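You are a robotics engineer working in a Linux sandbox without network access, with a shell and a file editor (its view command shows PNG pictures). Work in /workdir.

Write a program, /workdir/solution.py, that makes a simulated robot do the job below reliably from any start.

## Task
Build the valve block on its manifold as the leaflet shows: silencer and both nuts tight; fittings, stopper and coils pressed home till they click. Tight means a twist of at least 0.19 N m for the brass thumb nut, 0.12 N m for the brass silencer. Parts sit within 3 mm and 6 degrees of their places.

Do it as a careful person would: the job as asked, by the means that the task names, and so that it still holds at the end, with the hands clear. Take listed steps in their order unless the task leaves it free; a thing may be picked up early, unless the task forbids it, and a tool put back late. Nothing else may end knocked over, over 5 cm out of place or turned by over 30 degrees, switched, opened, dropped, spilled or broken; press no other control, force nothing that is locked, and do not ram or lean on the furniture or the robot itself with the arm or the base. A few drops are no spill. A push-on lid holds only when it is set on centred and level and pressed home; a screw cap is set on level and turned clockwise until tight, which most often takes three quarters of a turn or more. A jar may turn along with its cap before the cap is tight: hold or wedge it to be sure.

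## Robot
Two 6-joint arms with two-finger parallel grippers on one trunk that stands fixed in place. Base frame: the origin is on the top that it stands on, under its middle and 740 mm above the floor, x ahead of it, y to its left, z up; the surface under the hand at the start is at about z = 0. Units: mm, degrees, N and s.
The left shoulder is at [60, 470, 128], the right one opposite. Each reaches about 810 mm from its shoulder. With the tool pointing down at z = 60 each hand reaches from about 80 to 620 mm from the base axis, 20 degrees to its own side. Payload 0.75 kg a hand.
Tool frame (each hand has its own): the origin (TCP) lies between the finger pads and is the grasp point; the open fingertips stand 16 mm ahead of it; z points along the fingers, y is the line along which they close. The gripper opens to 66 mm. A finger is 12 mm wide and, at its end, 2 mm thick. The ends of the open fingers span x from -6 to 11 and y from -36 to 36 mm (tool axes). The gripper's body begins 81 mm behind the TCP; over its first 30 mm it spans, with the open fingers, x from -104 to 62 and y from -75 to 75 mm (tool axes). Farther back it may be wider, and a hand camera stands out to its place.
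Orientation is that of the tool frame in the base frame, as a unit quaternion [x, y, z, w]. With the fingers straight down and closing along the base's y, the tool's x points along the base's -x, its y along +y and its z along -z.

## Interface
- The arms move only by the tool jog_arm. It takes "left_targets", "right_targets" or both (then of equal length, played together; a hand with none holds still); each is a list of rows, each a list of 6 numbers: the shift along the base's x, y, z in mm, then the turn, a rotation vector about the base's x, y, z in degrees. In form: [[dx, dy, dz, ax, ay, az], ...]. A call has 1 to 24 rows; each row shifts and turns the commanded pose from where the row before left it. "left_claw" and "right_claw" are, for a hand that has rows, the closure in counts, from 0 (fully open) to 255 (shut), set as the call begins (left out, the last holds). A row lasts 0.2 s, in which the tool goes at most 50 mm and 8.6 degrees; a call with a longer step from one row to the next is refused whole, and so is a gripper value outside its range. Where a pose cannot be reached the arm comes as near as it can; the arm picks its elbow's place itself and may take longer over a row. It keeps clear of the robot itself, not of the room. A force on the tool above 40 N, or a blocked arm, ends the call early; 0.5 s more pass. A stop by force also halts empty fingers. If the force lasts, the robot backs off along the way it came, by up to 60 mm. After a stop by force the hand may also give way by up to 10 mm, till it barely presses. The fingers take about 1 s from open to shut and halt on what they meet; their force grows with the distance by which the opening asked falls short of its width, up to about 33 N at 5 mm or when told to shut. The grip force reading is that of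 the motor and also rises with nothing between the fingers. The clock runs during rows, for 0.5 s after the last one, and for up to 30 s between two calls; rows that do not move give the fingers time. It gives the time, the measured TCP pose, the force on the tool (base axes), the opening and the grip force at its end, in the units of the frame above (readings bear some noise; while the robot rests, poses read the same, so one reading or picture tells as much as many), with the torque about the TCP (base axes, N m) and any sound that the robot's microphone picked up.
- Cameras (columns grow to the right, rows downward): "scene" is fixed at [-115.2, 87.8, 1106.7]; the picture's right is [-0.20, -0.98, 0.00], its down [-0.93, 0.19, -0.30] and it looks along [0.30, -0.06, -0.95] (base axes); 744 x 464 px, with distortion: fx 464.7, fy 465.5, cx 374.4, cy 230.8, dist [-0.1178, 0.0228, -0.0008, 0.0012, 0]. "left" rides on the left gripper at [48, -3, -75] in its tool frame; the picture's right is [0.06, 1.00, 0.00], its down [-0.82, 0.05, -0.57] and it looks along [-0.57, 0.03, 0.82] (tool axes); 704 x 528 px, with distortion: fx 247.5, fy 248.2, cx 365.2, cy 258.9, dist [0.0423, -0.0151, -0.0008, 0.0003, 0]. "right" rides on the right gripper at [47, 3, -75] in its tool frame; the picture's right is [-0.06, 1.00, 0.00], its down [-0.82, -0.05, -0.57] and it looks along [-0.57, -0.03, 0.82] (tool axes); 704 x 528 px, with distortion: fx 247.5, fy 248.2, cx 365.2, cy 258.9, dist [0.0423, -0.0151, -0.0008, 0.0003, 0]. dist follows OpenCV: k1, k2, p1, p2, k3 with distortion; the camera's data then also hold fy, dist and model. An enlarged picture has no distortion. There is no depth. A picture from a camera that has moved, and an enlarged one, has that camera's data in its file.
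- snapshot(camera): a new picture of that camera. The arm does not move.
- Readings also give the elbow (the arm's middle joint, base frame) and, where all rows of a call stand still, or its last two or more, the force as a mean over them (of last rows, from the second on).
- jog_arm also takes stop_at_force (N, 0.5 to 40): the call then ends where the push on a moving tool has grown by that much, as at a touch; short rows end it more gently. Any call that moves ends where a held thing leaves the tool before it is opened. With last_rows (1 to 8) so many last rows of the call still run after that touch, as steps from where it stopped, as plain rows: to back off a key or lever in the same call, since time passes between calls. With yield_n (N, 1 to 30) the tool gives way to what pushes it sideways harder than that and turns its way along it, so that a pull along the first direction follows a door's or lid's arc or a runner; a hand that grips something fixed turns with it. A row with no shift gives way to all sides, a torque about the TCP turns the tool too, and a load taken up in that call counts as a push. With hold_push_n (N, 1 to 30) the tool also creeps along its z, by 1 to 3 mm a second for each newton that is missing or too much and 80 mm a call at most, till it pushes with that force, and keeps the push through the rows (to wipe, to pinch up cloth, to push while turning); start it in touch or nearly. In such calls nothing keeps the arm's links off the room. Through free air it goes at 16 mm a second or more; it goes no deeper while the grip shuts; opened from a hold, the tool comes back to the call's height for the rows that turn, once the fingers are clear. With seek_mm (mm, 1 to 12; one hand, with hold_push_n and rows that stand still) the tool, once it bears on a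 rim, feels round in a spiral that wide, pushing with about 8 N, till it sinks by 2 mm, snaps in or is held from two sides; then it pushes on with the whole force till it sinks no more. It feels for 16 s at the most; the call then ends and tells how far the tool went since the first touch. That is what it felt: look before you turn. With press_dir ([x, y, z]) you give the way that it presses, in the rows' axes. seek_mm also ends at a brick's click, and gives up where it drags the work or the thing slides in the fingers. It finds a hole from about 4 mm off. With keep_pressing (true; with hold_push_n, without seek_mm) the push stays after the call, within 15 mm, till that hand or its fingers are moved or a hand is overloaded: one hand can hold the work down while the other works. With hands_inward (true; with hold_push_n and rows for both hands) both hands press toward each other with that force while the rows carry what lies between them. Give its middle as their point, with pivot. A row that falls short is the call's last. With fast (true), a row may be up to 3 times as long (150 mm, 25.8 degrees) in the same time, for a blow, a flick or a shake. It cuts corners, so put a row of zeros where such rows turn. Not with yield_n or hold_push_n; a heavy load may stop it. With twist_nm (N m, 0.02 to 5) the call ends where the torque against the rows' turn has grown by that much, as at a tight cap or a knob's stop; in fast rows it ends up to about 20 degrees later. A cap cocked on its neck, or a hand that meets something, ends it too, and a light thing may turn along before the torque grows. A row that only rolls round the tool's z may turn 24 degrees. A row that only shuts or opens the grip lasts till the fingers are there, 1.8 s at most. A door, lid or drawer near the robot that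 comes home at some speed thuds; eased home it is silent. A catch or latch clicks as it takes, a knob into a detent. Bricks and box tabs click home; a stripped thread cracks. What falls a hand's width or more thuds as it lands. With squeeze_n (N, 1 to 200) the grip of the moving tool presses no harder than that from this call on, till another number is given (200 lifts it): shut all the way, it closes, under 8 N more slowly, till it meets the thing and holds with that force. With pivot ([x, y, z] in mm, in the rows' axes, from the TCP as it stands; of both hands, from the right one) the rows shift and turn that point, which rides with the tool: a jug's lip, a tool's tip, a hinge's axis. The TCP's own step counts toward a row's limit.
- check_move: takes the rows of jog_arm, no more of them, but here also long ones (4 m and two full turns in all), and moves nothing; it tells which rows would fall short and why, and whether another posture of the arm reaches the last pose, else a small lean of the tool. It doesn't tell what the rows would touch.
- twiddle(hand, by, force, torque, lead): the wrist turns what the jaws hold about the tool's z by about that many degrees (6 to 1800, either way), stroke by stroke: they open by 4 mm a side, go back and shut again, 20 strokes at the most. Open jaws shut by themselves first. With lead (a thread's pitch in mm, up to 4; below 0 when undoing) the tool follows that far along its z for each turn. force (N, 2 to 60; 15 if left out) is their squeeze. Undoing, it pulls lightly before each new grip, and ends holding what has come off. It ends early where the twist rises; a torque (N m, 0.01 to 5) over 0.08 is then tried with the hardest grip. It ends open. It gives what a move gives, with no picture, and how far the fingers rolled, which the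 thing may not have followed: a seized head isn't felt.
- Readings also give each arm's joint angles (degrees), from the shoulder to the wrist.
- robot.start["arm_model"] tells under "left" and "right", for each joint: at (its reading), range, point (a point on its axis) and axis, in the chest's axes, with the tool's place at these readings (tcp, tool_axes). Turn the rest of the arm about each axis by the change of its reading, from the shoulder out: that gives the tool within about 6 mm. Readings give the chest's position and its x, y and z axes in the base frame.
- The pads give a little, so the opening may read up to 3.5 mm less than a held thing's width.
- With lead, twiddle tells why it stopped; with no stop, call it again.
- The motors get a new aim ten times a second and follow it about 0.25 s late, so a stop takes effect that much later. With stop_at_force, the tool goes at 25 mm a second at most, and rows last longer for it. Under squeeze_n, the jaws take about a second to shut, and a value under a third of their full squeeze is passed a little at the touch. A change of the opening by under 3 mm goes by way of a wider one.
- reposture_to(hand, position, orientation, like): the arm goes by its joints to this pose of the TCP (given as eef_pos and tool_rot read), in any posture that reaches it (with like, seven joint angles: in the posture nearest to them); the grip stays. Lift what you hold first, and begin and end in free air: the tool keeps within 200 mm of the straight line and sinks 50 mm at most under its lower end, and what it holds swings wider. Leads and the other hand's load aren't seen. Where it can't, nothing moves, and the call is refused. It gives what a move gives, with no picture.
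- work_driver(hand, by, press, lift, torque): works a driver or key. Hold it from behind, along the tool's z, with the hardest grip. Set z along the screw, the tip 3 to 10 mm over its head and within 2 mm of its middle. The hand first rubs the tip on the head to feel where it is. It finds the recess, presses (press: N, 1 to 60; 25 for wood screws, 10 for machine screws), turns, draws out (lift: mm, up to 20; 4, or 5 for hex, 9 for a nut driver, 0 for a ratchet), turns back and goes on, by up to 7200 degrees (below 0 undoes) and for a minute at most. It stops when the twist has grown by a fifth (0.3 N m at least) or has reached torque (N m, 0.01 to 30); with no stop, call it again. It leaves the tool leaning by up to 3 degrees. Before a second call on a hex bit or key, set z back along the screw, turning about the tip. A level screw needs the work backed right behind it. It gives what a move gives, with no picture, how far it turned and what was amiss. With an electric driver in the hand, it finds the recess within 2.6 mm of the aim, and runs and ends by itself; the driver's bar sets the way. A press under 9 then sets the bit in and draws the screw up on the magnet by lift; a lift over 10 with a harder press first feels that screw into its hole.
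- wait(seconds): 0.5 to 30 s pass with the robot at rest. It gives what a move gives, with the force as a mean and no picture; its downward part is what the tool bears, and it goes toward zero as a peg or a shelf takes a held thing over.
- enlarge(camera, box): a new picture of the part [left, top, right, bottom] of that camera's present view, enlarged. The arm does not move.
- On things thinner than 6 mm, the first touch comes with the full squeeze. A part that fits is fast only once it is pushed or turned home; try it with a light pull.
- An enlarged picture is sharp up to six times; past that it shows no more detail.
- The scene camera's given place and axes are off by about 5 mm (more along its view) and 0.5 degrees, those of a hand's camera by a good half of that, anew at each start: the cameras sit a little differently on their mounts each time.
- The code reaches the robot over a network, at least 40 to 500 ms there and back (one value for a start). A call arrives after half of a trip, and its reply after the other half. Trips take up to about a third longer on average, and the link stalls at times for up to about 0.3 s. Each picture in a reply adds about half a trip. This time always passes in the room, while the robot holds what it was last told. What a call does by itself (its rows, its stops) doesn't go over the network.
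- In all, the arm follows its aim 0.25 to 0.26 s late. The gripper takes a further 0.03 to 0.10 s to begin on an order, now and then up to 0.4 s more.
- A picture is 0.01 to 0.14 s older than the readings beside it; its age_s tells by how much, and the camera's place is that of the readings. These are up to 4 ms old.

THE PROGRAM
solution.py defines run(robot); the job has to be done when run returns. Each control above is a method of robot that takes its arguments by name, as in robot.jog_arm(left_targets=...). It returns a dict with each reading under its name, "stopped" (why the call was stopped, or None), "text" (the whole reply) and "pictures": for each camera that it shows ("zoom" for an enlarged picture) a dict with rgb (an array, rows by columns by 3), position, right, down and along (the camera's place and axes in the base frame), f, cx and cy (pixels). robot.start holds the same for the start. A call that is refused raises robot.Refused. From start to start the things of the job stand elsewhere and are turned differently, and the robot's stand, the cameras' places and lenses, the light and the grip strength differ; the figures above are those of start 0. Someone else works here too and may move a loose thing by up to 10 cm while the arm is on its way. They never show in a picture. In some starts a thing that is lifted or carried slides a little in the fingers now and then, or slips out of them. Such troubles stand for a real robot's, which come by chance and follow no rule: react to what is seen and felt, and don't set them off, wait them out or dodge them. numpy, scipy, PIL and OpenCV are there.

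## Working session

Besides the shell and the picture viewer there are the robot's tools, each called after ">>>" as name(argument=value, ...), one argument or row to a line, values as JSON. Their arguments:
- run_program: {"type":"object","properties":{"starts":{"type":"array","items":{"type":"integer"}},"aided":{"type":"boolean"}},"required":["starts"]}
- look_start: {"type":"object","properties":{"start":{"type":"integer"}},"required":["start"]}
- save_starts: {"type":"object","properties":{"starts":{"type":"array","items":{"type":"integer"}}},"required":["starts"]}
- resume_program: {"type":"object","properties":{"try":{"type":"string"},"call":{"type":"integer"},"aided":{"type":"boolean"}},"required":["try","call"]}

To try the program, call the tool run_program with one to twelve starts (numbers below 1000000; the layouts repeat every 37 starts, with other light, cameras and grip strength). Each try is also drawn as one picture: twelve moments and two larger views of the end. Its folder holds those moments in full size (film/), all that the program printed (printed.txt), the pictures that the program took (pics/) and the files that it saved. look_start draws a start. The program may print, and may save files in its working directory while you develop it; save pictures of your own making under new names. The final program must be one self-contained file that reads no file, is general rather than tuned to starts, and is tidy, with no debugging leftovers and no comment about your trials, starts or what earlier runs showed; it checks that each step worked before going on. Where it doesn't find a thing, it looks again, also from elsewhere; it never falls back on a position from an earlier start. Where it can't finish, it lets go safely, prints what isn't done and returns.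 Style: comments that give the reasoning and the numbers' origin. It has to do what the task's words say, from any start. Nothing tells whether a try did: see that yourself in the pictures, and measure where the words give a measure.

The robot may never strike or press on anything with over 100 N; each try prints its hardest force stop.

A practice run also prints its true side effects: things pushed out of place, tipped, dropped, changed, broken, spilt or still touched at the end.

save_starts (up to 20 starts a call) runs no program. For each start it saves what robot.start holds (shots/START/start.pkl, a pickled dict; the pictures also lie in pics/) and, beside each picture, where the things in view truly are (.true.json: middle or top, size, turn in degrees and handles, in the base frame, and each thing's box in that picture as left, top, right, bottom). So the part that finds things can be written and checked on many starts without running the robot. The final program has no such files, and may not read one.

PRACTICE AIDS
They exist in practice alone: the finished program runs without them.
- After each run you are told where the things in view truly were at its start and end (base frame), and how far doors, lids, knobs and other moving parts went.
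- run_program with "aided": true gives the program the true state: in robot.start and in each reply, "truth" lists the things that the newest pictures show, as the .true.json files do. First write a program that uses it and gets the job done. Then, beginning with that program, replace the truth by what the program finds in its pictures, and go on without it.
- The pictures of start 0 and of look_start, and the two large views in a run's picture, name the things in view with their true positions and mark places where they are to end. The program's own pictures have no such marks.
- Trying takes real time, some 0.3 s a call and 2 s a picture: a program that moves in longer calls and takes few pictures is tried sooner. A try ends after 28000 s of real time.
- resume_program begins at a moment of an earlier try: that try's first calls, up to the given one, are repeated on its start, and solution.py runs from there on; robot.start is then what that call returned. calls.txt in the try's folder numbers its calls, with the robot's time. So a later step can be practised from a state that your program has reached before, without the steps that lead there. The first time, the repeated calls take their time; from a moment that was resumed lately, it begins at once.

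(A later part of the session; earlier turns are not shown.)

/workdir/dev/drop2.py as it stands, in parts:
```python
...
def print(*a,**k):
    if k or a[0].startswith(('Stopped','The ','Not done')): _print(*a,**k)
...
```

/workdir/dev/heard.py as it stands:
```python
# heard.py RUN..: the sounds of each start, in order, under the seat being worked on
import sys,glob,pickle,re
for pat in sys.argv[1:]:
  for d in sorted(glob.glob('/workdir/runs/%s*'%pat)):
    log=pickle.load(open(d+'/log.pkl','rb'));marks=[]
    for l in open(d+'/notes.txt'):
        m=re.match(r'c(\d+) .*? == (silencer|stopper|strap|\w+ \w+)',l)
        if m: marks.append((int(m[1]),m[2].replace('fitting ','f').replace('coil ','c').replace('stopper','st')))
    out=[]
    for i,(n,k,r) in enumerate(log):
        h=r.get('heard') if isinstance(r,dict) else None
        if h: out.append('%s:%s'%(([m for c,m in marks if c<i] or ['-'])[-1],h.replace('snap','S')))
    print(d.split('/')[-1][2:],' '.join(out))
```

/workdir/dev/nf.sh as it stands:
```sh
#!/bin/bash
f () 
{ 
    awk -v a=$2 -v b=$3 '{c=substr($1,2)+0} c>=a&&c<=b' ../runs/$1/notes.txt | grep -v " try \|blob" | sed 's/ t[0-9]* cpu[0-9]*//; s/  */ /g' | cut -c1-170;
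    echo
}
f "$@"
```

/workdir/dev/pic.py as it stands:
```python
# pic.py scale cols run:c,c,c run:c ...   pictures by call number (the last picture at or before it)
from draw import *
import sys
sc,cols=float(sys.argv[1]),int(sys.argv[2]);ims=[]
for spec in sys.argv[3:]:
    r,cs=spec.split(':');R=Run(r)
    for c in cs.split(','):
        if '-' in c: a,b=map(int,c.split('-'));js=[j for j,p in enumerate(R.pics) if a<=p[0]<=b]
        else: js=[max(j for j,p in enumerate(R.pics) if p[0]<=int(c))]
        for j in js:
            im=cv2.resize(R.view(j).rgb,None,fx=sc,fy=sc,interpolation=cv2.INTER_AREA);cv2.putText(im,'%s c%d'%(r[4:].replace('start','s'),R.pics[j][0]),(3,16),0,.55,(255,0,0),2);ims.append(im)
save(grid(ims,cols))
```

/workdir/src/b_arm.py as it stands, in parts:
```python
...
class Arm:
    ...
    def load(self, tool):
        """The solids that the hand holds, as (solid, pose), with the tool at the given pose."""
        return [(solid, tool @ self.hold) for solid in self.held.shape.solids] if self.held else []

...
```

>>> run_program(
  starts=[222,223,224,225,226,227,228,229,230,231,232,233],
)

```text
start 222: the program ran to its end; ended at 2003 s after 1029 calls; force stops 0; side effects: none; picture: runs/040_start222/film.png
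truly, at the start (base frame, mm): orange seal plate middle [342.0, 321.0, 4.0], turned -27.0 degrees; orange seal plate middle [527.0, 399.0, 4.0], turned -33.0 degrees; orange seal plate middle [172.0, 171.0, 4.0], turned 77.0 degrees; orange seal plate middle [246.0, 300.0, 4.0], turned -36.0 degrees; blue valve middle [124.0, 231.0, 23.0], turned 111.0 degrees; green valve middle [265.0, 405.0, 23.0], turned -155.0 degrees; yellow valve middle [424.0, 358.0, 23.0], turned 132.0 degrees; white blanking block middle [329.0, 397.0, 14.0], turned -141.0 degrees; clamping strap middle [466.0, 98.0, 5.0], turned 66.0 degrees; black coil middle [190.0, -341.0, 13.0], turned 45.0 degrees; black coil middle [477.0, -221.0, 13.0], turned -146.0 degrees; black coil middle [369.0, -125.0, 13.0], turned -56.0 degrees; brass thumb nut middle [386.0, -319.0, 9.0], turned -30.0 degrees; brass thumb nut middle [236.0, 92.0, 9.0], turned -50.0 degrees; blue air fitting middle [363.0, -221.0, 16.0], turned -173.0 degrees; blue air fitting middle [452.0, -160.0, 16.0], turned -175.0 degrees
truly, at the end (base frame, mm): orange seal plate middle [362.0, 59.0, 30.0], turned -90.0 degrees; orange seal plate middle [361.0, 101.0, 30.0], turned -90.0 degrees; orange seal plate middle [361.0, 143.0, 30.0], turned 90.0 degrees; orange seal plate middle [361.0, 17.0, 30.0], turned -90.0 degrees; blue valve middle [361.0, 143.0, 57.0], turned -90.0 degrees; green valve middle [361.0, 101.0, 57.0], turned -90.0 degrees; yellow valve middle [361.0, 59.0, 57.0], turned -90.0 degrees; white blanking block middle [361.0, 17.0, 48.0], turned 90.0 degrees; clamping strap middle [348.0, 81.0, 67.0], turned 90.0 degrees; black coil middle [377.0, 59.0, 75.0], turned 135.0 degrees; black coil middle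 [377.0, 143.0, 75.0], turned -57.0 degrees; black coil middle [377.0, 101.0, 75.0], turned 17.0 degrees; brass thumb nut middle [349.0, -20.0, 81.0], turned -92.0 degrees; brass thumb nut middle [349.0, 180.0, 81.0], turned -69.0 degrees; blue air fitting middle [313.0, 59.0, 32.0], turned -143.0 degrees; blue air fitting middle [313.0, 101.0, 32.0], turned -159.0 degrees
The valve block is built.

start 223: the program ran to its end; ended at 1823 s after 1077 calls; force stops 0; side effects: none; picture: runs/040_start223/film.png
truly, at the start (base frame, mm): orange seal plate middle [105.0, -90.0, 4.0], turned -147.0 degrees; orange seal plate middle [378.0, 60.0, 4.0], turned 33.0 degrees; orange seal plate middle [296.0, 321.0, 4.0], turned -149.0 degrees; orange seal plate middle [494.0, 224.0, 4.0], turned -150.0 degrees; blue valve middle [172.0, 379.0, 23.0], turned 55.0 degrees; green valve middle [370.0, 212.0, 23.0], turned -2.0 degrees; yellow valve middle [218.0, 146.0, 23.0], turned -71.0 degrees; white blanking block middle [255.0, 72.0, 14.0], turned 99.0 degrees; clamping strap middle [428.0, 220.0, 5.0], turned -91.0 degrees; black coil middle [394.0, -100.0, 13.0], turned 124.0 degrees; black coil middle [155.0, -324.0, 13.0], turned -154.0 degrees; black coil middle [108.0, -324.0, 13.0], turned 164.0 degrees; brass thumb nut middle [198.0, -92.0, 9.0], turned -8.0 degrees; brass thumb nut middle [338.0, -291.0, 9.0], turned 14.0 degrees; blue air fitting middle [343.0, -353.0, 16.0], turned -42.0 degrees; blue air fitting middle [173.0, -53.0, 16.0], turned -169.0 degrees
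truly, at the end (base frame, mm): orange seal plate middle [311.0, -49.0, 30.0], turned -89.0 degrees; orange seal plate middle [311.0, -133.0, 30.0], turned 90.0 degrees; orange seal plate middle [311.0, -7.0, 30.0], turned -90.0 degrees; orange seal plate middle [311.0, -91.0, 30.0], turned -90.0 degrees; blue valve middle [311.0, -7.0, 57.0], turned -90.0 degrees; green valve middle [311.0, -49.0, 57.0], turned -90.0 degrees; yellow valve middle [311.0, -91.0, 57.0], turned -90.0 degrees; white blanking block middle [311.0, -133.0, 48.0], turned 90.0 degrees; clamping strap middle [298.0, -69.0, 67.0], turned -90.0 degrees; black coil middle [327.0, -7.0, 75.0], turned -101.0 degrees; black coil middle [327.0, -49.0, 75.0], turned 162.0 degrees; black coil middle [327.0, -91.0, 75.0], turned 89.0 degrees; brass thumb nut middle [299.0, 30.0, 81.0], turned -30.0 degrees; brass thumb nut middle [299.0, -170.0, 81.0], turned -6.0 degrees; blue air fitting middle [263.0, -49.0, 32.0], turned 17.0 degrees; blue air fitting middle [263.0, -7.0, 32.0], turned -170.0 degrees
The valve block is built.

start 224: the program ran to its end; ended at 1680 s after 1234 calls; force stops 0; side effects: none; picture: runs/040_start224/film.png
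truly, at the start (base frame, mm): orange seal plate middle [576.0, 248.0, 4.0], turned -9.0 degrees; orange seal plate middle [258.0, 192.0, 4.0], turned 18.0 degrees; orange seal plate middle [193.0, 325.0, 4.0], turned -84.0 degrees; orange seal plate middle [159.0, 107.0, 4.0], turned -23.0 degrees; blue valve middle [144.0, 0.0, 23.0], turned 138.0 degrees; green valve middle [426.0, 87.0, 23.0], turned -147.0 degrees; yellow valve middle [291.0, 294.0, 23.0], turned 96.0 degrees; white blanking block middle [97.0, 272.0, 14.0], turned -105.0 degrees; clamping strap middle [425.0, 261.0, 5.0], turned -92.0 degrees; black coil middle [291.0, -237.0, 13.0], turned 161.0 degrees; black coil middle [425.0, -166.0, 13.0], turned 175.0 degrees; black coil middle [384.0, -302.0, 13.0], turned 169.0 degrees; brass thumb nut middle [391.0, -9.0, 9.0], turned 88.0 degrees; brass thumb nut middle [190.0, -128.0, 9.0], turned -85.0 degrees; blue air fitting middle [402.0, -413.0, 16.0], turned -162.0 degrees; blue air fitting middle [356.0, -197.0, 16.0], turned 68.0 degrees
truly, at the end (base frame, mm): orange seal plate middle [311.0, -83.0, 30.0], turned -89.0 degrees; orange seal plate middle [311.0, 43.0, 30.0], turned 90.0 degrees; orange seal plate middle [311.0, -40.0, 30.0], turned -90.0 degrees; orange seal plate middle [311.0, 1.0, 30.0], turned 90.0 degrees; blue valve middle [310.0, 43.0, 57.0], turned -90.0 degrees; green valve middle [311.0, 1.0, 57.0], turned -90.0 degrees; yellow valve middle [311.0, -41.0, 57.0], turned -90.0 degrees; white blanking block middle [311.0, -83.0, 48.0], turned -90.0 degrees; clamping strap middle [298.0, -19.0, 67.0], turned -90.0 degrees; black coil middle [327.0, -41.0, 75.0], turned 114.0 degrees; black coil middle [326.0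, 43.0, 75.0], turned 146.0 degrees; black coil middle [327.0, 1.0, 75.0], turned 136.0 degrees; brass thumb nut middle [299.0, 80.0, 81.0], turned 86.0 degrees; blue air fitting middle [263.0, 1.0, 32.0], turned -98.0 degrees; blue air fitting middle [263.0, 43.0, 32.0], turned 98.0 degrees; blue air fitting middle [263.0, -41.0, 32.0], turned 56.0 degrees
The valve block is built.

start 225: the program ran to its end; ended at 1584 s after 1221 calls; force stops 0; side effects: none; picture: runs/040_start225/film.png
truly, at the start (base frame, mm): orange seal plate middle [179.0, -2.0, 4.0], turned -66.0 degrees; orange seal plate middle [421.0, 30.0, 4.0], turned 72.0 degrees; orange seal plate middle [58.0, 321.0, 4.0], turned 100.0 degrees; orange seal plate middle [92.0, 51.0, 4.0], turned -119.0 degrees; blue valve middle [209.0, 266.0, 23.0], turned 46.0 degrees; green valve middle [285.0, 291.0, 23.0], turned 36.0 degrees; yellow valve middle [322.0, 163.0, 23.0], turned 19.0 degrees; white blanking block middle [230.0, 84.0, 14.0], turned -57.0 degrees; clamping strap middle [419.0, 212.0, 5.0], turned -80.0 degrees; black coil middle [330.0, -328.0, 13.0], turned -18.0 degrees; black coil middle [385.0, -385.0, 13.0], turned 73.0 degrees; black coil middle [88.0, -147.0, 13.0], turned -170.0 degrees; brass thumb nut middle [424.0, -161.0, 9.0], turned -9.0 degrees; brass thumb nut middle [155.0, -136.0, 9.0], turned 105.0 degrees; blue air fitting middle [421.0, -45.0, 16.0], turned -85.0 degrees; blue air fitting middle [186.0, -74.0, 16.0], turned -115.0 degrees
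truly, at the end (base frame, mm): orange seal plate middle [311.0, -7.0, 30.0], turned 90.0 degrees; orange seal plate middle [311.0, -49.0, 30.0], turned 90.0 degrees; orange seal plate middle [311.0, -133.0, 30.0], turned 90.0 degrees; orange seal plate middle [311.0, -91.0, 30.0], turned 90.0 degrees; blue valve middle [311.0, -7.0, 57.0], turned -90.0 degrees; green valve middle [311.0, -49.0, 57.0], turned -90.0 degrees; yellow valve middle [311.0, -91.0, 57.0], turned -90.0 degrees; white blanking block middle [311.0, -133.0, 48.0], turned -90.0 degrees; clamping strap middle [298.0, -69.0, 67.0], turned -90.0 degrees; black coil middle [327.0, -7.0, 75.0], turned 115.0 degrees; black coil middle [327.0, -91.0, 75.0], turned 57.0 degrees; black coil middle [327.0, -49.0, 75.0], turned 100.0 degrees; brass thumb nut middle [299.0, -170.0, 81.0], turned 57.0 degrees; blue air fitting middle [263.0, -91.0, 32.0], turned -74.0 degrees; blue air fitting middle [263.0, -49.0, 32.0], turned -116.0 degrees; blue air fitting middle [263.0, -7.0, 32.0], turned -167.0 degrees
The valve block is built.

start 226: the program ran to its end; ended at 1493 s after 1042 calls; force stops 0; side effects: none; picture: runs/040_start226/film.png
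truly, at the start (base frame, mm): orange seal plate middle [184.0, 88.0, 4.0], turned 114.0 degrees; orange seal plate middle [87.0, 336.0, 4.0], turned 10.0 degrees; orange seal plate middle [170.0, -17.0, 4.0], turned 145.0 degrees; orange seal plate middle [188.0, 226.0, 4.0], turned -17.0 degrees; blue valve middle [312.0, 189.0, 23.0], turned -52.0 degrees; green valve middle [410.0, 6.0, 23.0], turned -25.0 degrees; yellow valve middle [81.0, 41.0, 23.0], turned 1.0 degrees; white blanking block middle [311.0, 276.0, 14.0], turned 64.0 degrees; clamping strap middle [463.0, 367.0, 5.0], turned -111.0 degrees; black coil middle [288.0, -260.0, 13.0], turned 152.0 degrees; black coil middle [403.0, -247.0, 13.0], turned 92.0 degrees; brass thumb nut middle [441.0, -134.0, 9.0], turned -141.0 degrees; brass thumb nut middle [318.0, -510.0, 9.0], turned -167.0 degrees; blue air fitting middle [192.0, -174.0, 16.0], turned -167.0 degrees; blue air fitting middle [359.0, -281.0, 16.0], turned 169.0 degrees; blue air fitting middle [282.0, -408.0, 16.0], turned 95.0 degrees
truly, at the end (base frame, mm): orange seal plate middle [311.0, -49.0, 30.0], turned 90.0 degrees; orange seal plate middle [312.0, -133.0, 30.0], turned -90.0 degrees; orange seal plate middle [311.0, -7.0, 30.0], turned 89.0 degrees; orange seal plate middle [311.0, -91.0, 30.0], turned -90.0 degrees; blue valve middle [311.0, -7.0, 57.0], turned -90.0 degrees; green valve middle [311.0, -49.0, 57.0], turned -90.0 degrees; yellow valve middle [311.0, -91.0, 57.0], turned -90.0 degrees; white blanking block middle [311.0, -133.0, 48.0], turned 90.0 degrees; clamping strap middle [298.0, -69.0, 67.0], turned 90.0 degrees; black coil middle [327.0, -49.0, 75.0], turned 107.0 degrees; black coil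 middle [327.0, -91.0, 75.0], turned -133.0 degrees; black coil middle [327.0, -7.0, 75.0], turned -132.0 degrees; brass thumb nut middle [299.0, -170.0, 81.0], turned 160.0 degrees; brass thumb nut middle [299.0, 30.0, 81.0], turned -141.0 degrees; blue air fitting middle [263.0, -49.0, 32.0], turned -152.0 degrees; blue air fitting middle [263.0, -7.0, 32.0], turned -146.0 degrees
The valve block is built.

start 227: the program ran to its end; ended at 1785 s after 1189 calls; force stops 0; side effects: none; picture: runs/040_start227/film.png
truly, at the start (base frame, mm): orange seal plate middle [371.0, 115.0, 4.0], turned 173.0 degrees; orange seal plate middle [218.0, -30.0, 4.0], turned -178.0 degrees; orange seal plate middle [132.0, 261.0, 4.0], turned -147.0 degrees; orange seal plate middle [368.0, 327.0, 4.0], turned 91.0 degrees; blue valve middle [291.0, 197.0, 23.0], turned 68.0 degrees; green valve middle [638.0, 156.0, 23.0], turned 55.0 degrees; yellow valve middle [175.0, 57.0, 23.0], turned -5.0 degrees; white blanking block middle [259.0, 279.0, 14.0], turned -144.0 degrees; clamping strap middle [490.0, 157.0, 5.0], turned 91.0 degrees; black coil middle [242.0, -226.0, 13.0], turned -50.0 degrees; black coil middle [396.0, -302.0, 13.0], turned -118.0 degrees; black coil middle [121.0, -246.0, 13.0], turned 16.0 degrees; brass thumb nut middle [477.0, -181.0, 9.0], turned 73.0 degrees; brass thumb nut middle [495.0, -284.0, 9.0], turned -118.0 degrees; blue air fitting middle [219.0, -160.0, 16.0], turned -129.0 degrees; blue air fitting middle [362.0, -406.0, 16.0], turned 61.0 degrees
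truly, at the end (base frame, mm): orange seal plate middle [361.0, -183.0, 30.0], turned -90.0 degrees; orange seal plate middle [361.0, -57.0, 30.0], turned 90.0 degrees; orange seal plate middle [361.0, -141.0, 30.0], turned 90.0 degrees; orange seal plate middle [361.0, -99.0, 30.0], turned -90.0 degrees; blue valve middle [361.0, -57.0, 57.0], turned -90.0 degrees; green valve middle [361.0, -99.0, 57.0], turned -90.0 degrees; yellow valve middle [361.0, -141.0, 57.0], turned -90.0 degrees; white blanking block middle [361.0, -183.0, 48.0], turned -90.0 degrees; clamping strap middle [349.0, -120.0, 67.0], turned 90.0 degrees; black coil middle [377.0, -99.0, 75.0], turned -96.0 degrees; black coil middle [377.0, -141.0, 75.0], turned -104.0 degrees; black coil middle [377.0, -57.0, 75.0], turned 106.0 degrees; brass thumb nut middle [349.0, -20.0, 81.0], turned 39.0 degrees; brass thumb nut middle [349.0, -220.0, 81.0], turned -165.0 degrees; blue air fitting middle [313.0, -141.0, 32.0], turned -144.0 degrees; blue air fitting middle [313.0, -99.0, 32.0], turned 93.0 degrees
The valve block is built.

start 228: the program ran to its end; ended at 1668 s after 986 calls; force stops 0; side effects: none; picture: runs/040_start228/film.png
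truly, at the start (base frame, mm): orange seal plate middle [203.0, 65.0, 4.0], turned -38.0 degrees; orange seal plate middle [198.0, 279.0, 4.0], turned -158.0 degrees; orange seal plate middle [291.0, 302.0, 4.0], turned 9.0 degrees; orange seal plate middle [281.0, 181.0, 4.0], turned 24.0 degrees; blue valve middle [377.0, 140.0, 23.0], turned -131.0 degrees; green valve middle [170.0, -62.0, 23.0], turned -155.0 degrees; yellow valve middle [221.0, 401.0, 23.0], turned -29.0 degrees; white blanking block middle [382.0, -79.0, 14.0], turned 119.0 degrees; clamping strap middle [383.0, 376.0, 5.0], turned -176.0 degrees; black coil middle [370.0, -216.0, 13.0], turned -116.0 degrees; black coil middle [399.0, -145.0, 13.0], turned 148.0 degrees; brass thumb nut middle [444.0, 52.0, 9.0], turned 168.0 degrees; brass thumb nut middle [482.0, -375.0, 9.0], turned 66.0 degrees; blue air fitting middle [112.0, -21.0, 16.0], turned -14.0 degrees; blue air fitting middle [352.0, -256.0, 16.0], turned -109.0 degrees; blue air fitting middle [284.0, -303.0, 16.0], turned -163.0 degrees
truly, at the end (base frame, mm): orange seal plate middle [311.0, -41.0, 30.0], turned -90.0 degrees; orange seal plate middle [311.0, 1.0, 30.0], turned -90.0 degrees; orange seal plate middle [311.0, -83.0, 30.0], turned -89.0 degrees; orange seal plate middle [311.0, 44.0, 30.0], turned 90.0 degrees; blue valve middle [311.0, 43.0, 57.0], turned -90.0 degrees; green valve middle [311.0, 1.0, 57.0], turned -90.0 degrees; yellow valve middle [311.0, -41.0, 57.0], turned -91.0 degrees; white blanking block middle [311.0, -83.0, 48.0], turned 90.0 degrees; clamping strap middle [298.0, -19.0, 67.0], turned 90.0 degrees; black coil middle [327.0, 1.0, 75.0], turned -161.0 degrees; black coil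 middle [327.0, 43.0, 75.0], turned 133.0 degrees; black coil middle [327.0, -41.0, 75.0], turned 25.0 degrees; brass thumb nut middle [299.0, 80.0, 81.0], turned 95.0 degrees; brass thumb nut middle [299.0, -120.0, 81.0], turned 75.0 degrees; blue air fitting middle [263.0, 43.0, 32.0], turned -51.0 degrees; blue air fitting middle [263.0, 1.0, 32.0], turned -65.0 degrees
The valve block is built.

start 229: the program ran to its end; ended at 1804 s after 1088 calls; force stops 0; side effects: none; picture: runs/040_start229/film.png
truly, at the start (base frame, mm): orange seal plate middle [127.0, 280.0, 4.0], turned -59.0 degrees; orange seal plate middle [228.0, 378.0, 4.0], turned -142.0 degrees; orange seal plate middle [328.0, 9.0, 4.0], turned -54.0 degrees; orange seal plate middle [49.0, 182.0, 4.0], turned 63.0 degrees; blue valve middle [284.0, 256.0, 23.0], turned -78.0 degrees; green valve middle [130.0, 78.0, 23.0], turned -110.0 degrees; yellow valve middle [274.0, 461.0, 23.0], turned 141.0 degrees; white blanking block middle [265.0, 171.0, 14.0], turned -100.0 degrees; clamping strap middle [394.0, 71.0, 5.0], turned -94.0 degrees; black coil middle [69.0, -61.0, 13.0], turned -45.0 degrees; black coil middle [66.0, -323.0, 13.0], turned -4.0 degrees; black coil middle [305.0, -361.0, 13.0], turned -143.0 degrees; brass thumb nut middle [175.0, -1.0, 9.0], turned 170.0 degrees; brass thumb nut middle [536.0, -235.0, 9.0], turned -88.0 degrees; blue air fitting middle [452.0, -202.0, 16.0], turned 58.0 degrees; blue air fitting middle [363.0, -195.0, 16.0], turned 63.0 degrees
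truly, at the end (base frame, mm): orange seal plate middle [261.0, -41.0, 30.0], turned 90.0 degrees; orange seal plate middle [261.0, 43.0, 30.0], turned -90.0 degrees; orange seal plate middle [261.0, -82.0, 30.0], turned -90.0 degrees; orange seal plate middle [261.0, 1.0, 30.0], turned 90.0 degrees; blue valve middle [261.0, 43.0, 57.0], turned -90.0 degrees; green valve middle [261.0, 1.0, 57.0], turned -90.0 degrees; yellow valve middle [261.0, -41.0, 57.0], turned -90.0 degrees; white blanking block middle [261.0, -83.0, 48.0], turned -90.0 degrees; clamping strap middle [248.0, -19.0, 67.0], turned -90.0 degrees; black coil middle [277.0, 1.0, 75.0], turned -44.0 degrees; black coil middle [277.0, -41.0, 75.0], turned -78.0 degrees; black coil middle [277.0, 43.0, 75.0], turned 8.0 degrees; brass thumb nut middle [249.0, 80.0, 81.0], turned 74.0 degrees; brass thumb nut middle [249.0, -120.0, 81.0], turned 8.0 degrees; blue air fitting middle [213.0, -41.0, 32.0], turned -124.0 degrees; blue air fitting middle [213.0, 43.0, 32.0], turned 96.0 degrees
The valve block is built.

start 230: the program ran to its end; ended at 1430 s after 977 calls; force stops 0; side effects: none; picture: runs/040_start230/film.png
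truly, at the start (base frame, mm): orange seal plate middle [381.0, 405.0, 4.0], turned 114.0 degrees; orange seal plate middle [280.0, 341.0, 4.0], turned -137.0 degrees; orange seal plate middle [249.0, 211.0, 4.0], turned 17.0 degrees; orange seal plate middle [486.0, 372.0, 4.0], turned -26.0 degrees; blue valve middle [178.0, 35.0, 23.0], turned 68.0 degrees; green valve middle [196.0, 217.0, 23.0], turned 171.0 degrees; yellow valve middle [419.0, 56.0, 23.0], turned 106.0 degrees; white blanking block middle [437.0, -48.0, 14.0], turned 132.0 degrees; clamping strap middle [398.0, 217.0, 5.0], turned -96.0 degrees; black coil middle [231.0, 121.0, 13.0], turned -168.0 degrees; black coil middle [404.0, -109.0, 13.0], turned -61.0 degrees; black coil middle [347.0, -161.0, 13.0], turned -136.0 degrees; brass thumb nut middle [357.0, -377.0, 9.0], turned -32.0 degrees; brass thumb nut middle [290.0, -177.0, 9.0], turned 80.0 degrees; blue air fitting middle [370.0, -289.0, 16.0], turned -41.0 degrees; blue air fitting middle [416.0, 9.0, 16.0], turned -85.0 degrees
truly, at the end (base frame, mm): orange seal plate middle [311.0, 9.0, 30.0], turned 90.0 degrees; orange seal plate middle [311.0, 51.0, 30.0], turned -90.0 degrees; orange seal plate middle [311.0, 93.0, 30.0], turned 90.0 degrees; orange seal plate middle [311.0, -33.0, 30.0], turned -91.0 degrees; blue valve middle [311.0, 93.0, 57.0], turned -89.0 degrees; green valve middle [311.0, 51.0, 57.0], turned -91.0 degrees; yellow valve middle [311.0, 9.0, 57.0], turned -91.0 degrees; white blanking block middle [311.0, -33.0, 48.0], turned 90.0 degrees; clamping strap middle [298.0, 31.0, 67.0], turned -90.0 degrees; black coil middle [327.0, 93.0, 75.0], turned 178.0 degrees; black coil middle [327.0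, 51.0, 75.0], turned -105.0 degrees; black coil middle [327.0, 9.0, 75.0], turned -165.0 degrees; brass thumb nut middle [299.0, -70.0, 81.0], turned -74.0 degrees; brass thumb nut middle [299.0, 130.0, 81.0], turned 110.0 degrees; blue air fitting middle [263.0, 9.0, 32.0], turned 8.0 degrees; blue air fitting middle [263.0, 93.0, 32.0], turned -111.0 degrees
The valve block is built.

start 231: the program ran to its end; ended at 1551 s after 1013 calls; force stops 0; side effects: none; picture: runs/040_start231/film.png
truly, at the start (base frame, mm): orange seal plate middle [444.0, 246.0, 4.0], turned -94.0 degrees; orange seal plate middle [394.0, 318.0, 4.0], turned 87.0 degrees; orange seal plate middle [114.0, 73.0, 4.0], turned -13.0 degrees; orange seal plate middle [199.0, -24.0, 4.0], turned 102.0 degrees; blue valve middle [501.0, -130.0, 23.0], turned 15.0 degrees; green valve middle [479.0, -22.0, 23.0], turned -161.0 degrees; yellow valve middle [258.0, 105.0, 23.0], turned 15.0 degrees; white blanking block middle [386.0, 168.0, 14.0], turned -154.0 degrees; clamping strap middle [238.0, 329.0, 5.0], turned -26.0 degrees; black coil middle [198.0, -439.0, 13.0], turned 18.0 degrees; black coil middle [248.0, -221.0, 13.0], turned 135.0 degrees; black coil middle [403.0, -294.0, 13.0], turned 3.0 degrees; brass thumb nut middle [492.0, -302.0, 9.0], turned -64.0 degrees; brass thumb nut middle [446.0, -192.0, 9.0], turned 112.0 degrees; blue air fitting middle [340.0, -306.0, 16.0], turned -149.0 degrees; blue air fitting middle [608.0, -313.0, 16.0], turned -82.0 degrees
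truly, at the end (base frame, mm): orange seal plate middle [361.0, -183.0, 30.0], turned 90.0 degrees; orange seal plate middle [361.0, -141.0, 30.0], turned -90.0 degrees; orange seal plate middle [361.0, -99.0, 30.0], turned -90.0 degrees; orange seal plate middle [361.0, -57.0, 30.0], turned 90.0 degrees; blue valve middle [361.0, -57.0, 57.0], turned -90.0 degrees; green valve middle [361.0, -99.0, 57.0], turned -91.0 degrees; yellow valve middle [361.0, -141.0, 57.0], turned -90.0 degrees; white blanking block middle [361.0, -183.0, 48.0], turned -90.0 degrees; clamping strap middle [349.0, -121.0, 67.0], turned -90.0 degrees; black coil middle [377.0, -141.0, 75.0], turned 4.0 degrees; black coil middle [377.0, -57.0, 75.0], turned -105.0 degrees; black coil middle [377.0, -99.0, 75.0], turned 18.0 degrees; brass thumb nut middle [349.0, -220.0, 81.0], turned -115.0 degrees; brass thumb nut middle [349.0, -20.0, 81.0], turned 89.0 degrees; blue air fitting middle [313.0, -57.0, 32.0], turned -105.0 degrees; blue air fitting middle [313.0, -141.0, 32.0], turned 134.0 degrees
The valve block is built.

start 232: the program ran to its end; ended at 1712 s after 1129 calls; force stops 0; side effects: none; picture: runs/040_start232/film.png
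truly, at the start (base frame, mm): orange seal plate middle [166.0, 8.0, 4.0], turned -22.0 degrees; orange seal plate middle [221.0, 312.0, 4.0], turned 79.0 degrees; orange seal plate middle [161.0, 130.0, 4.0], turned -85.0 degrees; orange seal plate middle [508.0, 245.0, 4.0], turned 48.0 degrees; blue valve middle [219.0, 417.0, 23.0], turned -2.0 degrees; green valve middle [182.0, 213.0, 23.0], turned -63.0 degrees; yellow valve middle [407.0, 29.0, 23.0], turned 8.0 degrees; white blanking block middle [243.0, 140.0, 14.0], turned -18.0 degrees; clamping strap middle [310.0, 367.0, 5.0], turned -101.0 degrees; black coil middle [386.0, -315.0, 13.0], turned 23.0 degrees; black coil middle [111.0, -302.0, 13.0], turned -41.0 degrees; black coil middle [296.0, -266.0, 13.0], turned -24.0 degrees; brass thumb nut middle [443.0, -447.0, 9.0], turned -177.0 degrees; brass thumb nut middle [389.0, -233.0, 9.0], turned -12.0 degrees; blue air fitting middle [366.0, -73.0, 16.0], turned 136.0 degrees; blue air fitting middle [379.0, -416.0, 16.0], turned -16.0 degrees
truly, at the end (base frame, mm): orange seal plate middle [311.0, -7.0, 30.0], turned -90.0 degrees; orange seal plate middle [311.0, -49.0, 30.0], turned 90.0 degrees; orange seal plate middle [311.0, -91.0, 30.0], turned 89.0 degrees; orange seal plate middle [311.0, -133.0, 30.0], turned -90.0 degrees; blue valve middle [311.0, -7.0, 57.0], turned -90.0 degrees; green valve middle [311.0, -49.0, 57.0], turned -91.0 degrees; yellow valve middle [311.0, -91.0, 57.0], turned -90.0 degrees; white blanking block middle [311.0, -133.0, 48.0], turned 91.0 degrees; clamping strap middle [298.0, -71.0, 67.0], turned -90.0 degrees; black coil middle [327.0, -49.0, 75.0], turned 42.0 degrees; black coil middle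 [327.0, -91.0, 75.0], turned -116.0 degrees; black coil middle [327.0, -7.0, 75.0], turned 96.0 degrees; brass thumb nut middle [299.0, 30.0, 81.0], turned -143.0 degrees; brass thumb nut middle [299.0, -170.0, 81.0], turned -131.0 degrees; blue air fitting middle [263.0, -91.0, 32.0], turned -160.0 degrees; blue air fitting middle [263.0, -7.0, 32.0], turned 55.0 degrees
The valve block is built.

start 233: the program ran to its end; ended at 1770 s after 985 calls; force stops 0; side effects: none; picture: runs/040_start233/film.png
truly, at the start (base frame, mm): orange seal plate middle [256.0, -49.0, 4.0], turned 154.0 degrees; orange seal plate middle [246.0, 38.0, 4.0], turned -128.0 degrees; orange seal plate middle [485.0, -44.0, 4.0], turned -84.0 degrees; orange seal plate middle [214.0, 352.0, 4.0], turned -106.0 degrees; blue valve middle [392.0, 335.0, 23.0], turned 126.0 degrees; green valve middle [221.0, 430.0, 23.0], turned 175.0 degrees; yellow valve middle [496.0, 269.0, 23.0], turned -162.0 degrees; white blanking block middle [179.0, 270.0, 14.0], turned -11.0 degrees; clamping strap middle [343.0, 182.0, 5.0], turned 41.0 degrees; black coil middle [455.0, -188.0, 13.0], turned -109.0 degrees; black coil middle [122.0, -102.0, 13.0], turned 131.0 degrees; black coil middle [517.0, -273.0, 13.0], turned -165.0 degrees; brass thumb nut middle [219.0, -317.0, 9.0], turned -81.0 degrees; brass thumb nut middle [192.0, -75.0, 9.0], turned 54.0 degrees; blue air fitting middle [383.0, -204.0, 16.0], turned -90.0 degrees; blue air fitting middle [394.0, -316.0, 16.0], turned 179.0 degrees
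truly, at the end (base frame, mm): orange seal plate middle [361.0, 1.0, 30.0], turned -89.0 degrees; orange seal plate middle [361.0, -83.0, 30.0], turned 90.0 degrees; orange seal plate middle [361.0, 43.0, 30.0], turned -89.0 degrees; blue valve middle [361.0, 43.0, 57.0], turned -90.0 degrees; green valve middle [361.0, 1.0, 57.0], turned -90.0 degrees; yellow valve middle [361.0, -41.0, 57.0], turned -90.0 degrees; white blanking block middle [361.0, -83.0, 48.0], turned -90.0 degrees; clamping strap middle [348.0, -19.0, 67.0], turned -90.0 degrees; black coil middle [377.0, 1.0, 75.0], turned -137.0 degrees; black coil middle [377.0, 44.0, 75.0], turned -151.0 degrees; black coil middle [377.0, -41.0, 75.0], turned 16.0 degrees; brass thumb nut middle [349.0, -120.0, 81.0], turned -114.0 degrees; brass thumb nut middle [349.0, 80.0, 81.0], turned 38.0 degrees; blue air fitting middle [313.0, 43.0, 32.0], turned -60.0 degrees; blue air fitting middle [313.0, 1.0, 32.0], turned -136.0 degrees; blue air fitting middle [313.0, -41.0, 32.0], turned -67.0 degrees
The valve block is built.
```

```bash
cd /workdir; for n in 222 223 224 225 226 227 228 229 230 231 232 233; do echo "--- $n"; grep -h "TROUBLE\|Traceback" runs/040_start$n/notes.txt | sed 's/ cpu[0-9]*//' | cut -c1-110; done; ls runs/040_start224/film | tail -4; grep "height .* nut" runs/040_start22[45]/notes.txt | cut -c1-130; cd dev; python3 heard.py 040 | cut -c1-200 | tail -12; grep -h "tight\|click" ../runs/040_start2*/printed.txt | head
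```

```text
--- 222
--- 223
--- 224
c613 t828 TROUBLE the strap slipped out of the fingers
--- 225
c396 t584 TROUBLE the seal is gone from its place
c409 t592 TROUBLE the seal is gone from its place
--- 226
--- 227
c665 t1009 TROUBLE the blanking block is gone from its place
--- 228
--- 229
--- 230
--- 231
--- 232
c109 t146 TROUBLE the silencer slipped out of the fingers
c502 t716 TROUBLE the seal is gone from its place
c590 t843 TROUBLE the green valve slipped out of the fingers
c697 t1025 TROUBLE the strap has slid too far in the fingers
--- 233
08_949s.png
09_1169s.png
10_1438s.png
11_1680s.png
runs/040_start224/notes.txt:c671 t902 cpu50 height left nut 0.86 138 0.00 [ 0.06  0.07  6.95  0.64 -0.02  0.  ]
runs/040_start224/notes.txt:c674 t910 cpu51 height left nut 0.84 166 0.00 [ 0.36  0.15  6.48 -0.43  0.33 -0.  ]
runs/040_start224/notes.txt:c985 t1314 cpu52 height left nut 0.84 151 0.00 [ 0.37 -0.08  0.59 -0.46  0.14  0.  ]
runs/040_start224/notes.txt:c1009 t1350 cpu53 height right nut 0.85 137 0.00 [ 0.1  -0.06  6.82 -0.91 -0.05 -0.  ]
runs/040_start224/notes.txt:c1012 t1357 cpu53 height right nut 0.85 136 0.00 [-0.01 -0.03  6.4   0.42 -0.06 -0.  ]
runs/040_start224/notes.txt:c1166 t1581 cpu54 height right nut 0.88 171 0.00 [-0.03 -0.11  0.52  0.05 -0.37 -0.  ]
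runs/040_start225/notes.txt:c841 t998 cpu52 height left nut 0.84 141 0.00 [ 0.12  0.27  6.37 -0.41 -0.23 -0.  ]
runs/040_start225/notes.txt:c845 t1010 cpu53 height left nut 0.89 163 0.00 [ 0.37  0.4   6.3  -0.23  0.22 -0.  ]
runs/040_start225/notes.txt:c991 t1230 cpu53 height left nut 0.91 149 0.00 [ 0.21 -0.26  0.68 -0.53  0.23  0.  ]
runs/040_start225/notes.txt:c1012 t1263 cpu54 height right nut 0.87 134 0.00 [-0.1  -0.    6.43 -0.83 -0.44 -0.  ]
runs/040_start225/notes.txt:c1015 t1270 cpu55 height right nut 0.79 136 0.00 [-0.05  0.14  6.61 -0.05 -0.45 -0.  ]
runs/040_start225/notes.txt:c1128 t1450 cpu56 height right nut 0.86 177 0.00 [-0.08  0.22  0.51 -0.14 -0.41 -0.  ]
0_start222 f1:S f2:S f3:S st:S c1:S c2:S c3:S
0_start223 f1:S f2:S st:S c1:S c2:S c3:S
0_start224 f1:S f2:S f3:S st:S c1:S c2:S c3:S
0_start225 f1:S f2:S f3:S st:S c1:S c2:S c3:S
0_start226 f1:S f2:S f3:S st:S c1:S c2:S c3:S
0_start227 f1:S f2:S f3:S st:S c1:S c2:S c3:S
0_start228 f1:S f2:S f3:S st:S c1:S c2:S c3:S
0_start229 f1:S f2:S f3:S st:S c1:S c2:S c3:S
0_start230 f1:S f2:S f3:S st:S c1:S c2:S c3:S
0_start231 f1:S f2:S f3:S st:S c1:S c2:S c3:S
0_start232 f1:S f2:S f3:S st:S c1:S c2:S c3:S
0_start233 f1:S f2:S f3:S st:S c1:S c2:S c3:S
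```

View /workdir/runs/040_start224/film.png

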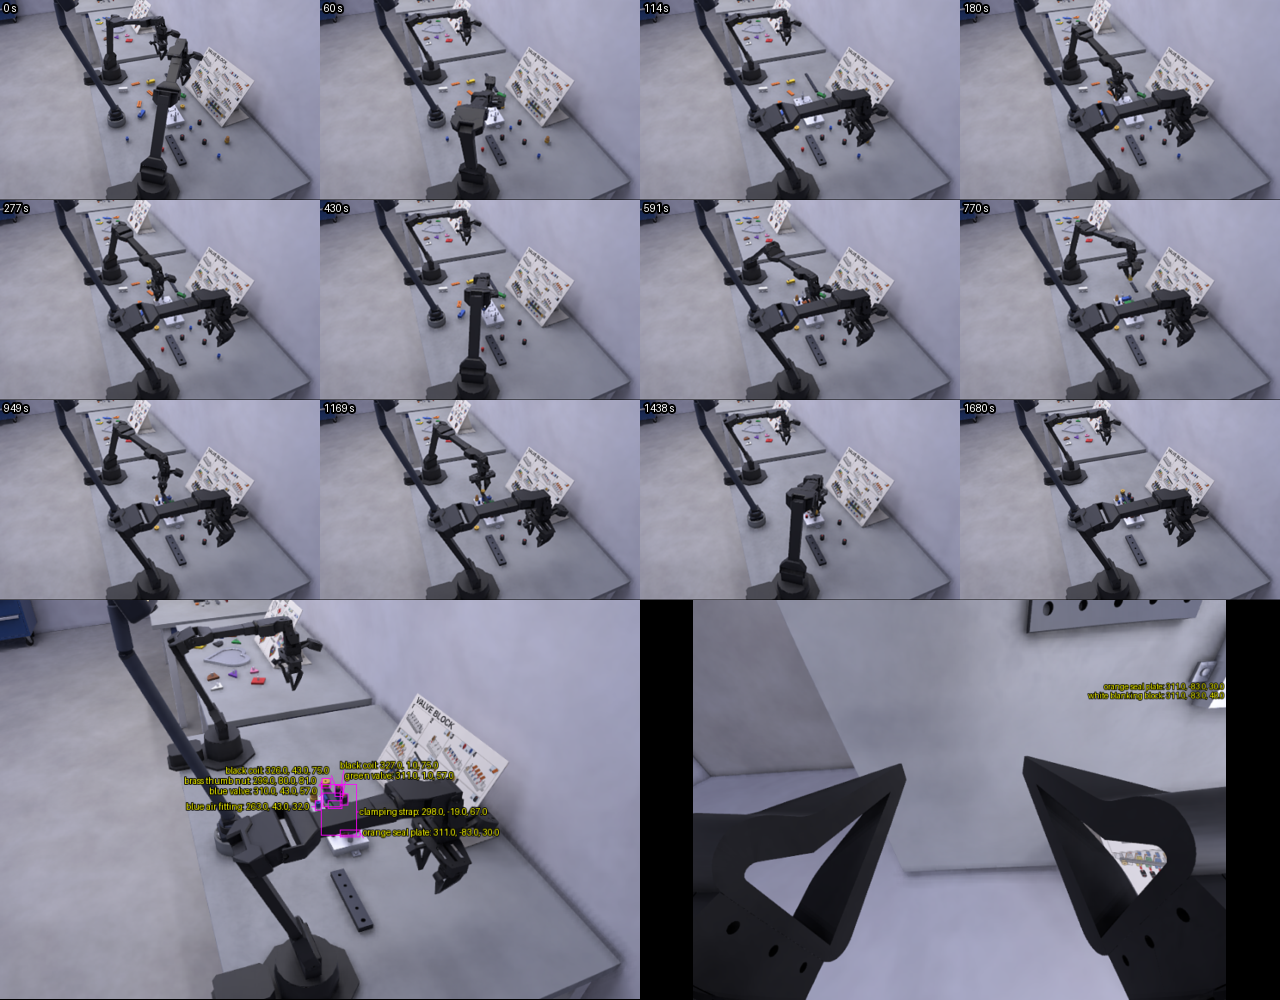

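```bash
cd /workdir/dev; grep -A14 "== fitting 3" ../runs/040_start223/notes.txt | grep -v "try\|blob" | cut -c1-150 | tail -26; echo; ./nf.sh 040_start232 98 135 | grep -v "try\|blob" | cut -c1-150; python3 pic.py 0.5 2 040_start224:1166 040_start225:991
```

```text
c308 t528 cpu29 == fitting 3 fitting @(173.8 -277.7 -0.8 h-0 t0) right lean 0.00 w 15 cost 1.43 home
c312 t534 cpu29 pinpoint fitting 0.84 0.89 @(174.3 -277.8 0.2 h0 t0) [ 0.52 -0.16  0.96 -0.07 -0.07 -0.  ]
c315 t540 cpu29 gripped fitting [-0.86  0.15 -0.75] 13.70 32.50
c319 t546 cpu30 in hand fitting 0.76 137 [-0.51 -0.96 -0.48 -0.5   0.02 -0.04] 13.70
c319 t546 cpu30 sight 0.85 214 [ 0.49  0.17 -0.29 -0.01 -0.7  -0.03]
c321 t551 cpu30 centred [ 0.59  0.53 13.56 -0.11 -0.03 -0.22]
c324 t557 cpu30 felt True [ 0.1  -0.59  1.5  -1.03  0.28 -0.24] tool [ 0.35 -0.49  0.01] 1 [ 0.1 -0.2  7.6] [ 0.1 -0.6  1.5]
c324 t557 cpu30 sunk [ 0.1  -0.59  1.5  -1.03  0.28 -0.24]
c325 t557 cpu30 in hand fitting 0.88 146 [-0.06  0.03  0.07  0.07 -0.04 -0.  ] 13.70
c325 t557 cpu30 before release [-0.57 -0.47  0.84 -0.99  0.24 -0.3 ]
c330 t564 cpu30 pressed True [ 0.64 -0.35  0.65 -1.    0.25 -0.37] 
c335 t570 cpu30 sight 0.84 299 [ 0.27  0.39 -0.31  0.04 -0.48  0.  ]
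c335 t570 cpu30 height fitting 3 0.74 145 0.00 [-0.31 -0.6   0.86 -0.99  0.44  0.  ]
c337 t574 cpu30 sight 0.75 321 [ 0.26  0.17 -0.   -0.04 -0.59 -0.05]
c337 t574 cpu30 height fitting 3 0.77 146 0.00 [-0.09  0.09  0.2  -0.04  0.52 -0.  ]

c100 == silencer silencer @(146.0 -103.9 -0.4 h0 t0) right lean 0.00 w 23.60 cost 4.46 home
c103 pinpoint silencer 0.53 0.92 @(146.0 -102.7 -0.2 h0 t0) [-0. 1.12 0.23 0.09 0.1 -0. ]
c106 gripped silencer [1.5 0.84 1.29] 22.70 26.30
c109 TROUBLE the silencer slipped out of the fingers
c124 study silencer 4 1.66 1.72 0.68 541 @(186.6 -45.5 0.2 h147 t1)
c124 == silencer silencer @(185.9 -46.3 0.0 h-0 t0) left lean 0.00 w 23.60 cost 4.32 home
c130 pinpoint silencer 0.62 0.91 @(186.4 -46.0 -0.6 h0 t0) [ 0.53 0.36 -0.66 -0.09 0.14 -0. ]
c133 gripped silencer [-0.2 0.1 -2.41] 22.60 26.30
```

View /tmp/m.png

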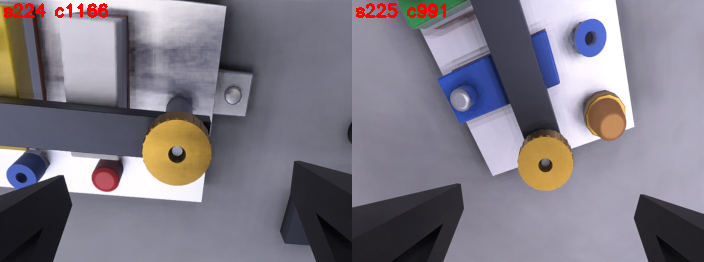

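```bash
cd /workdir/dev; ./nf.sh 040_start223 335 362 | grep -v "try\|blob" | cut -c1-150; python3 - <<'E'
import pickle
L=pickle.load(open('/workdir/runs/040_start223/log.pkl','rb'))
for i in range(319,356):
    n,k,r=L[i]
    if n=='jog_arm': print(i,r['right_eef_pos'],r['right_wrist_force'],r['right_opening'],r.get('heard',''))
E
grep -c poked ../runs/0{39,40}_start*/notes.txt | tr '\n' ' ' | sed 's/\.\.\/runs\///g; s/\/notes.txt//g'; grep -h poked ../runs/0{25,27,29,31,39,40}_start*/notes.txt | cut -c1-150
```

```text
c335 sight 0.84 299 [ 0.27 0.39 -0.31 0.04 -0.48 0. ]
c335 height fitting 3 0.74 145 0.00 [-0.31 -0.6 0.86 -0.99 0.44 0. ]
c337 sight 0.75 321 [ 0.26 0.17 -0. -0.04 -0.59 -0.05]
c337 height fitting 3 0.77 146 0.00 [-0.09 0.09 0.2 -0.04 0.52 -0. ]
c346 poked [-0.05 -0.39 -0.51 -0. -0.17 0.05] 
c350 sight 0.79 326 [ 0.29 0.07 -0.46 -0.07 -0.55 -0.06]
c350 height fitting 3 0.78 149 0.00 [-0.01 0.08 0.29 0.01 0.31 -0. ]
c350 == stopper stopper @(498.9 -339.8 -0.9 h0 t0) right lean 0.00 w 15 cost 5.10 home
c353 pinpoint stopper 0.76 0.94 @(497.7 -340.0 -0.4 h-0 t0) [-1.22 -0.16 0.44 -0.15 0. 0. ]
c356 gripped stopper [ 0.9 -0.17 -0.02] 13.20 33.00
c359 in hand stopper 0.58 145 [-0.1 -1.04 -0.51 -0.16 -0.14 0.04] 13.20
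c359 sight 0.89 213 [ 0.26 0.19 -0.41 -0.02 -0.71 -0. ]
c361 centred [ 0.43 0.97 14.15 0.26 -0.2 0.12]

320 [267.2, -93.1, 62.6] [1.1, 1.2, 0.5] 13.7 
321 [267.4, -94.0, 62.6] [-1.5, -1.8, 0.2] 13.7 
322 [267.1, -94.4, 56.7] [-0.3, -2.7, 2.5] 13.7 
323 [267.1, -94.4, 55.1] [0.4, 0.8, 3.2] 13.7 
324 [267.1, -94.6, 50.6] [1.6, 2.4, 4.2] 13.7 
326 [267.5, -94.4, 49.7] [1.3, 1.7, 7.0] 13.7 
327 [267.5, -94.4, 49.7] [-0.5, -1.8, 7.0] 13.7 
328 [267.5, -94.4, 49.7] [-1.2, -4.6, 9.6] 13.7 
329 [267.6, -94.4, 49.7] [1.2, 1.6, 15.4] 13.7 
330 [267.6, -94.4, 49.8] [1.6, 1.6, 20.8] 13.7 
331 [267.5, -94.3, 49.7] [-3.3, -4.9, -3.5] 13.7 
332 [267.4, -94.5, 49.8] [-2.3, -4.7, -0.8] 20.8 
333 [268.5, -93.0, 92.6] [0.7, 0.6, -1.5] 20.8 
334 [268.7, -92.9, 92.8] [2.8, 3.6, -0.7] 65.6 
336 [266.4, -96.1, 97.4] [1.0, 1.5, -1.5] 65.6 
338 [266.5, -96.2, 97.5] [1.8, 1.8, -0.5] 0.2 
339 [267.0, -95.8, 67.3] [1.3, 4.0, 0.1] 0.2 
340 [266.9, -95.9, 63.5] [-2.6, -2.2, 5.2] 0.2 
341 [266.9, -95.9, 63.5] [2.1, 2.4, 8.7] 0.2 
342 [266.9, -95.9, 63.5] [2.9, 4.3, 11.9] 0.2 
343 [266.9, -96.0, 63.5] [2.9, 5.6, 14.6] 0.2 
344 [266.8, -96.0, 63.5] [1.7, 2.9, 19.2] 0.2 
345 [266.9, -96.0, 63.5] [2.7, 5.3, 26.8] 0.2 
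346 [266.9, -96.1, 63.5] [4.6, 5.9, 30.4] 0.2 
347 [266.8, -96.0, 63.5] [3.1, 5.0, 2.0] 0.2 
348 [266.7, -96.9, 106.2] [1.8, 3.7, -1.5] 0.2 
349 [266.7, -97.7, 106.4] [-0.6, 0.7, -2.5] 65.6 
351 [493.4, -347.7, 76.4] [-8.0, -2.1, -1.5] 65.6 
354 [492.6, -347.2, 42.0] [-4.3, -1.0, -0.6] 31.7 
355 [492.9, -347.3, 30.7] [-4.6, -0.9, -1.0] 31.7 
039_start210:2 039_start211:1 039_start212:1 039_start213:0 039_start214:0 039_start215:2 039_start216:1 039_start217:2 039_start218:1 039_start219:2 039_start220:0 039_start221:0 040_start222:1 040_start223:1 040_start224:0 040_start225:1 040_start226:1 040_start227:0 040_start228:0 040_start229:2 040_start230:1 040_start231:1 040_start232:1 040_start233:1 c366 t492 cpu35 poked [-0.14  0.31  0.16 -0.21  0.14  0.19] snap
c1059 t1421 cpu66 poked [ 2.87  0.95  0.03  0.62 -0.39 -1.03] snap
c607 t1023 cpu54 poked [ 1.94  2.21  0.26  1.36 -0.3   1.46] 
c657 t935 cpu52 poked [ 1.42  1.96  0.14 -0.09 -0.11  0.22] 
c957 t1053 cpu75 poked [-0.22  0.26  0.09 -0.09  0.23 -1.03] 
c395 t601 cpu36 poked [ 0.12  0.41  0.06 -0.24  0.1  -0.14] snap
c1086 t1807 cpu74 poked [ 1.02 -0.81 -0.65  0.56 -1.38  0.32] 
c1259 t1775 cpu74 poked [ 1.39 -0.56 -0.21 -0.35 -0.43 -0.26] snap
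c658 t977 cpu52 poked [-0.13 -0.57  0.57 -0.71 -0.2  -0.01] 
c653 t941 cpu54 poked [-0.38 -0.58  0.38 -0.29  0.12  0.22] 
c927 t1513 cpu55 poked [ 0.75  0.58 -0.03  0.01  0.11 -3.4 ] 
c705 t1057 cpu75 poked [ 0.5   0.67  0.73 -0.27 -0.31 -0.03] 
c705 t993 cpu59 poked [ 1.19 -0.32  0.31 -0.07  0.15 -0.13] 
c621 t849 cpu49 poked [-0.03  0.97  0.39  0.41  0.14 -0.04] 
c373 t606 cpu39 poked [ 0.08  1.05 -0.14 -0.02  0.   -0.08] snap
c819 t1127 cpu56 poked [ 0.99 -0.02 -0.11 -0.23  0.07 -0.14] 
c1158 t1700 cpu66 poked [ 0.36  0.19  0.59 -1.12  0.86  0.67] 
c318 t510 cpu30 poked [ 0.92 -1.61  1.05  0.52  1.02 -1.04] snap
c1010 t1709 cpu65 poked [ 1.31 -0.45 -0.33  0.46  0.39 -1.48] 
c608 t872 cpu49 poked [ 0.23 -0.32  0.16 -0.04  0.05  0.15] 
c1078 t1564 cpu58 poked [-0.67  1.35 -0.24  0.1   0.07 -1.01] 
c611 t968 cpu44 poked [ 1.41  0.24  0.48 -0.29 -0.25  0.06] 
c673 t1083 cpu49 poked [ 1.02 -0.06  0.63 -0.21 -0.16 -0.01] 
c1121 t1506 cpu60 poked [-0.17 -1.38 -1.03 -0.69  0.03 -0.29] 
c546 t962 cpu40 poked [ 0.62 -0.73 -0.2  -0.08 -0.06 -0.09] 
c586 t1038 cpu44 poked [ 0.17  0.57 -0.2  -0.25  0.1   0.14] 
c561 t925 cpu43 poked [ 0.91  0.13  0.88  0.15 -0.18  0.06] 
c613 t920 cpu43 poked [ 0.06  0.86 -0.16 -0.62  0.46  0.03] 
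c653 t991 cpu46 poked [ 0.36 -0.43 -0.03 -0.25 -0.18  0.33] 
c617 t1202 cpu56 poked [1.31 0.15 0.03 0.21 0.1  0.07] 
c346 t588 cpu30 poked [-0.05 -0.39 -0.51 -0.   -0.17  0.05] 
c1170 t1513 cpu58 poked [ 0.37 -2.32 -0.12  0.44  0.49 -1.17] 
c981 t1414 cpu57 poked [ 1.39 -1.29 -0.68 -0.08 -0.28  0.49] 
c642 t1067 cpu49 poked [ 0.69 -0.66 -0.58 -0.55 -0.04  0.3 ] 
c975 t1684 cpu57 poked [ 0.24  1.68  0.09 -0.01  0.63  1.12] 
c557 t795 cpu44 poked [ 1.7   0.76  0.27  0.47 -0.28 -0.03] 
c954 t1474 cpu61 poked [ 1.27 -1.58 -1.17 -0.16 -0.88  0.87] 
c1071 t1630 cpu69 poked [ 0.66 -1.59 -0.85 -0.5  -0.31  0.06] 
c595 t1062 cpu44 poked [0.3  1.   0.48 0.11 0.2  0.  ] 
```

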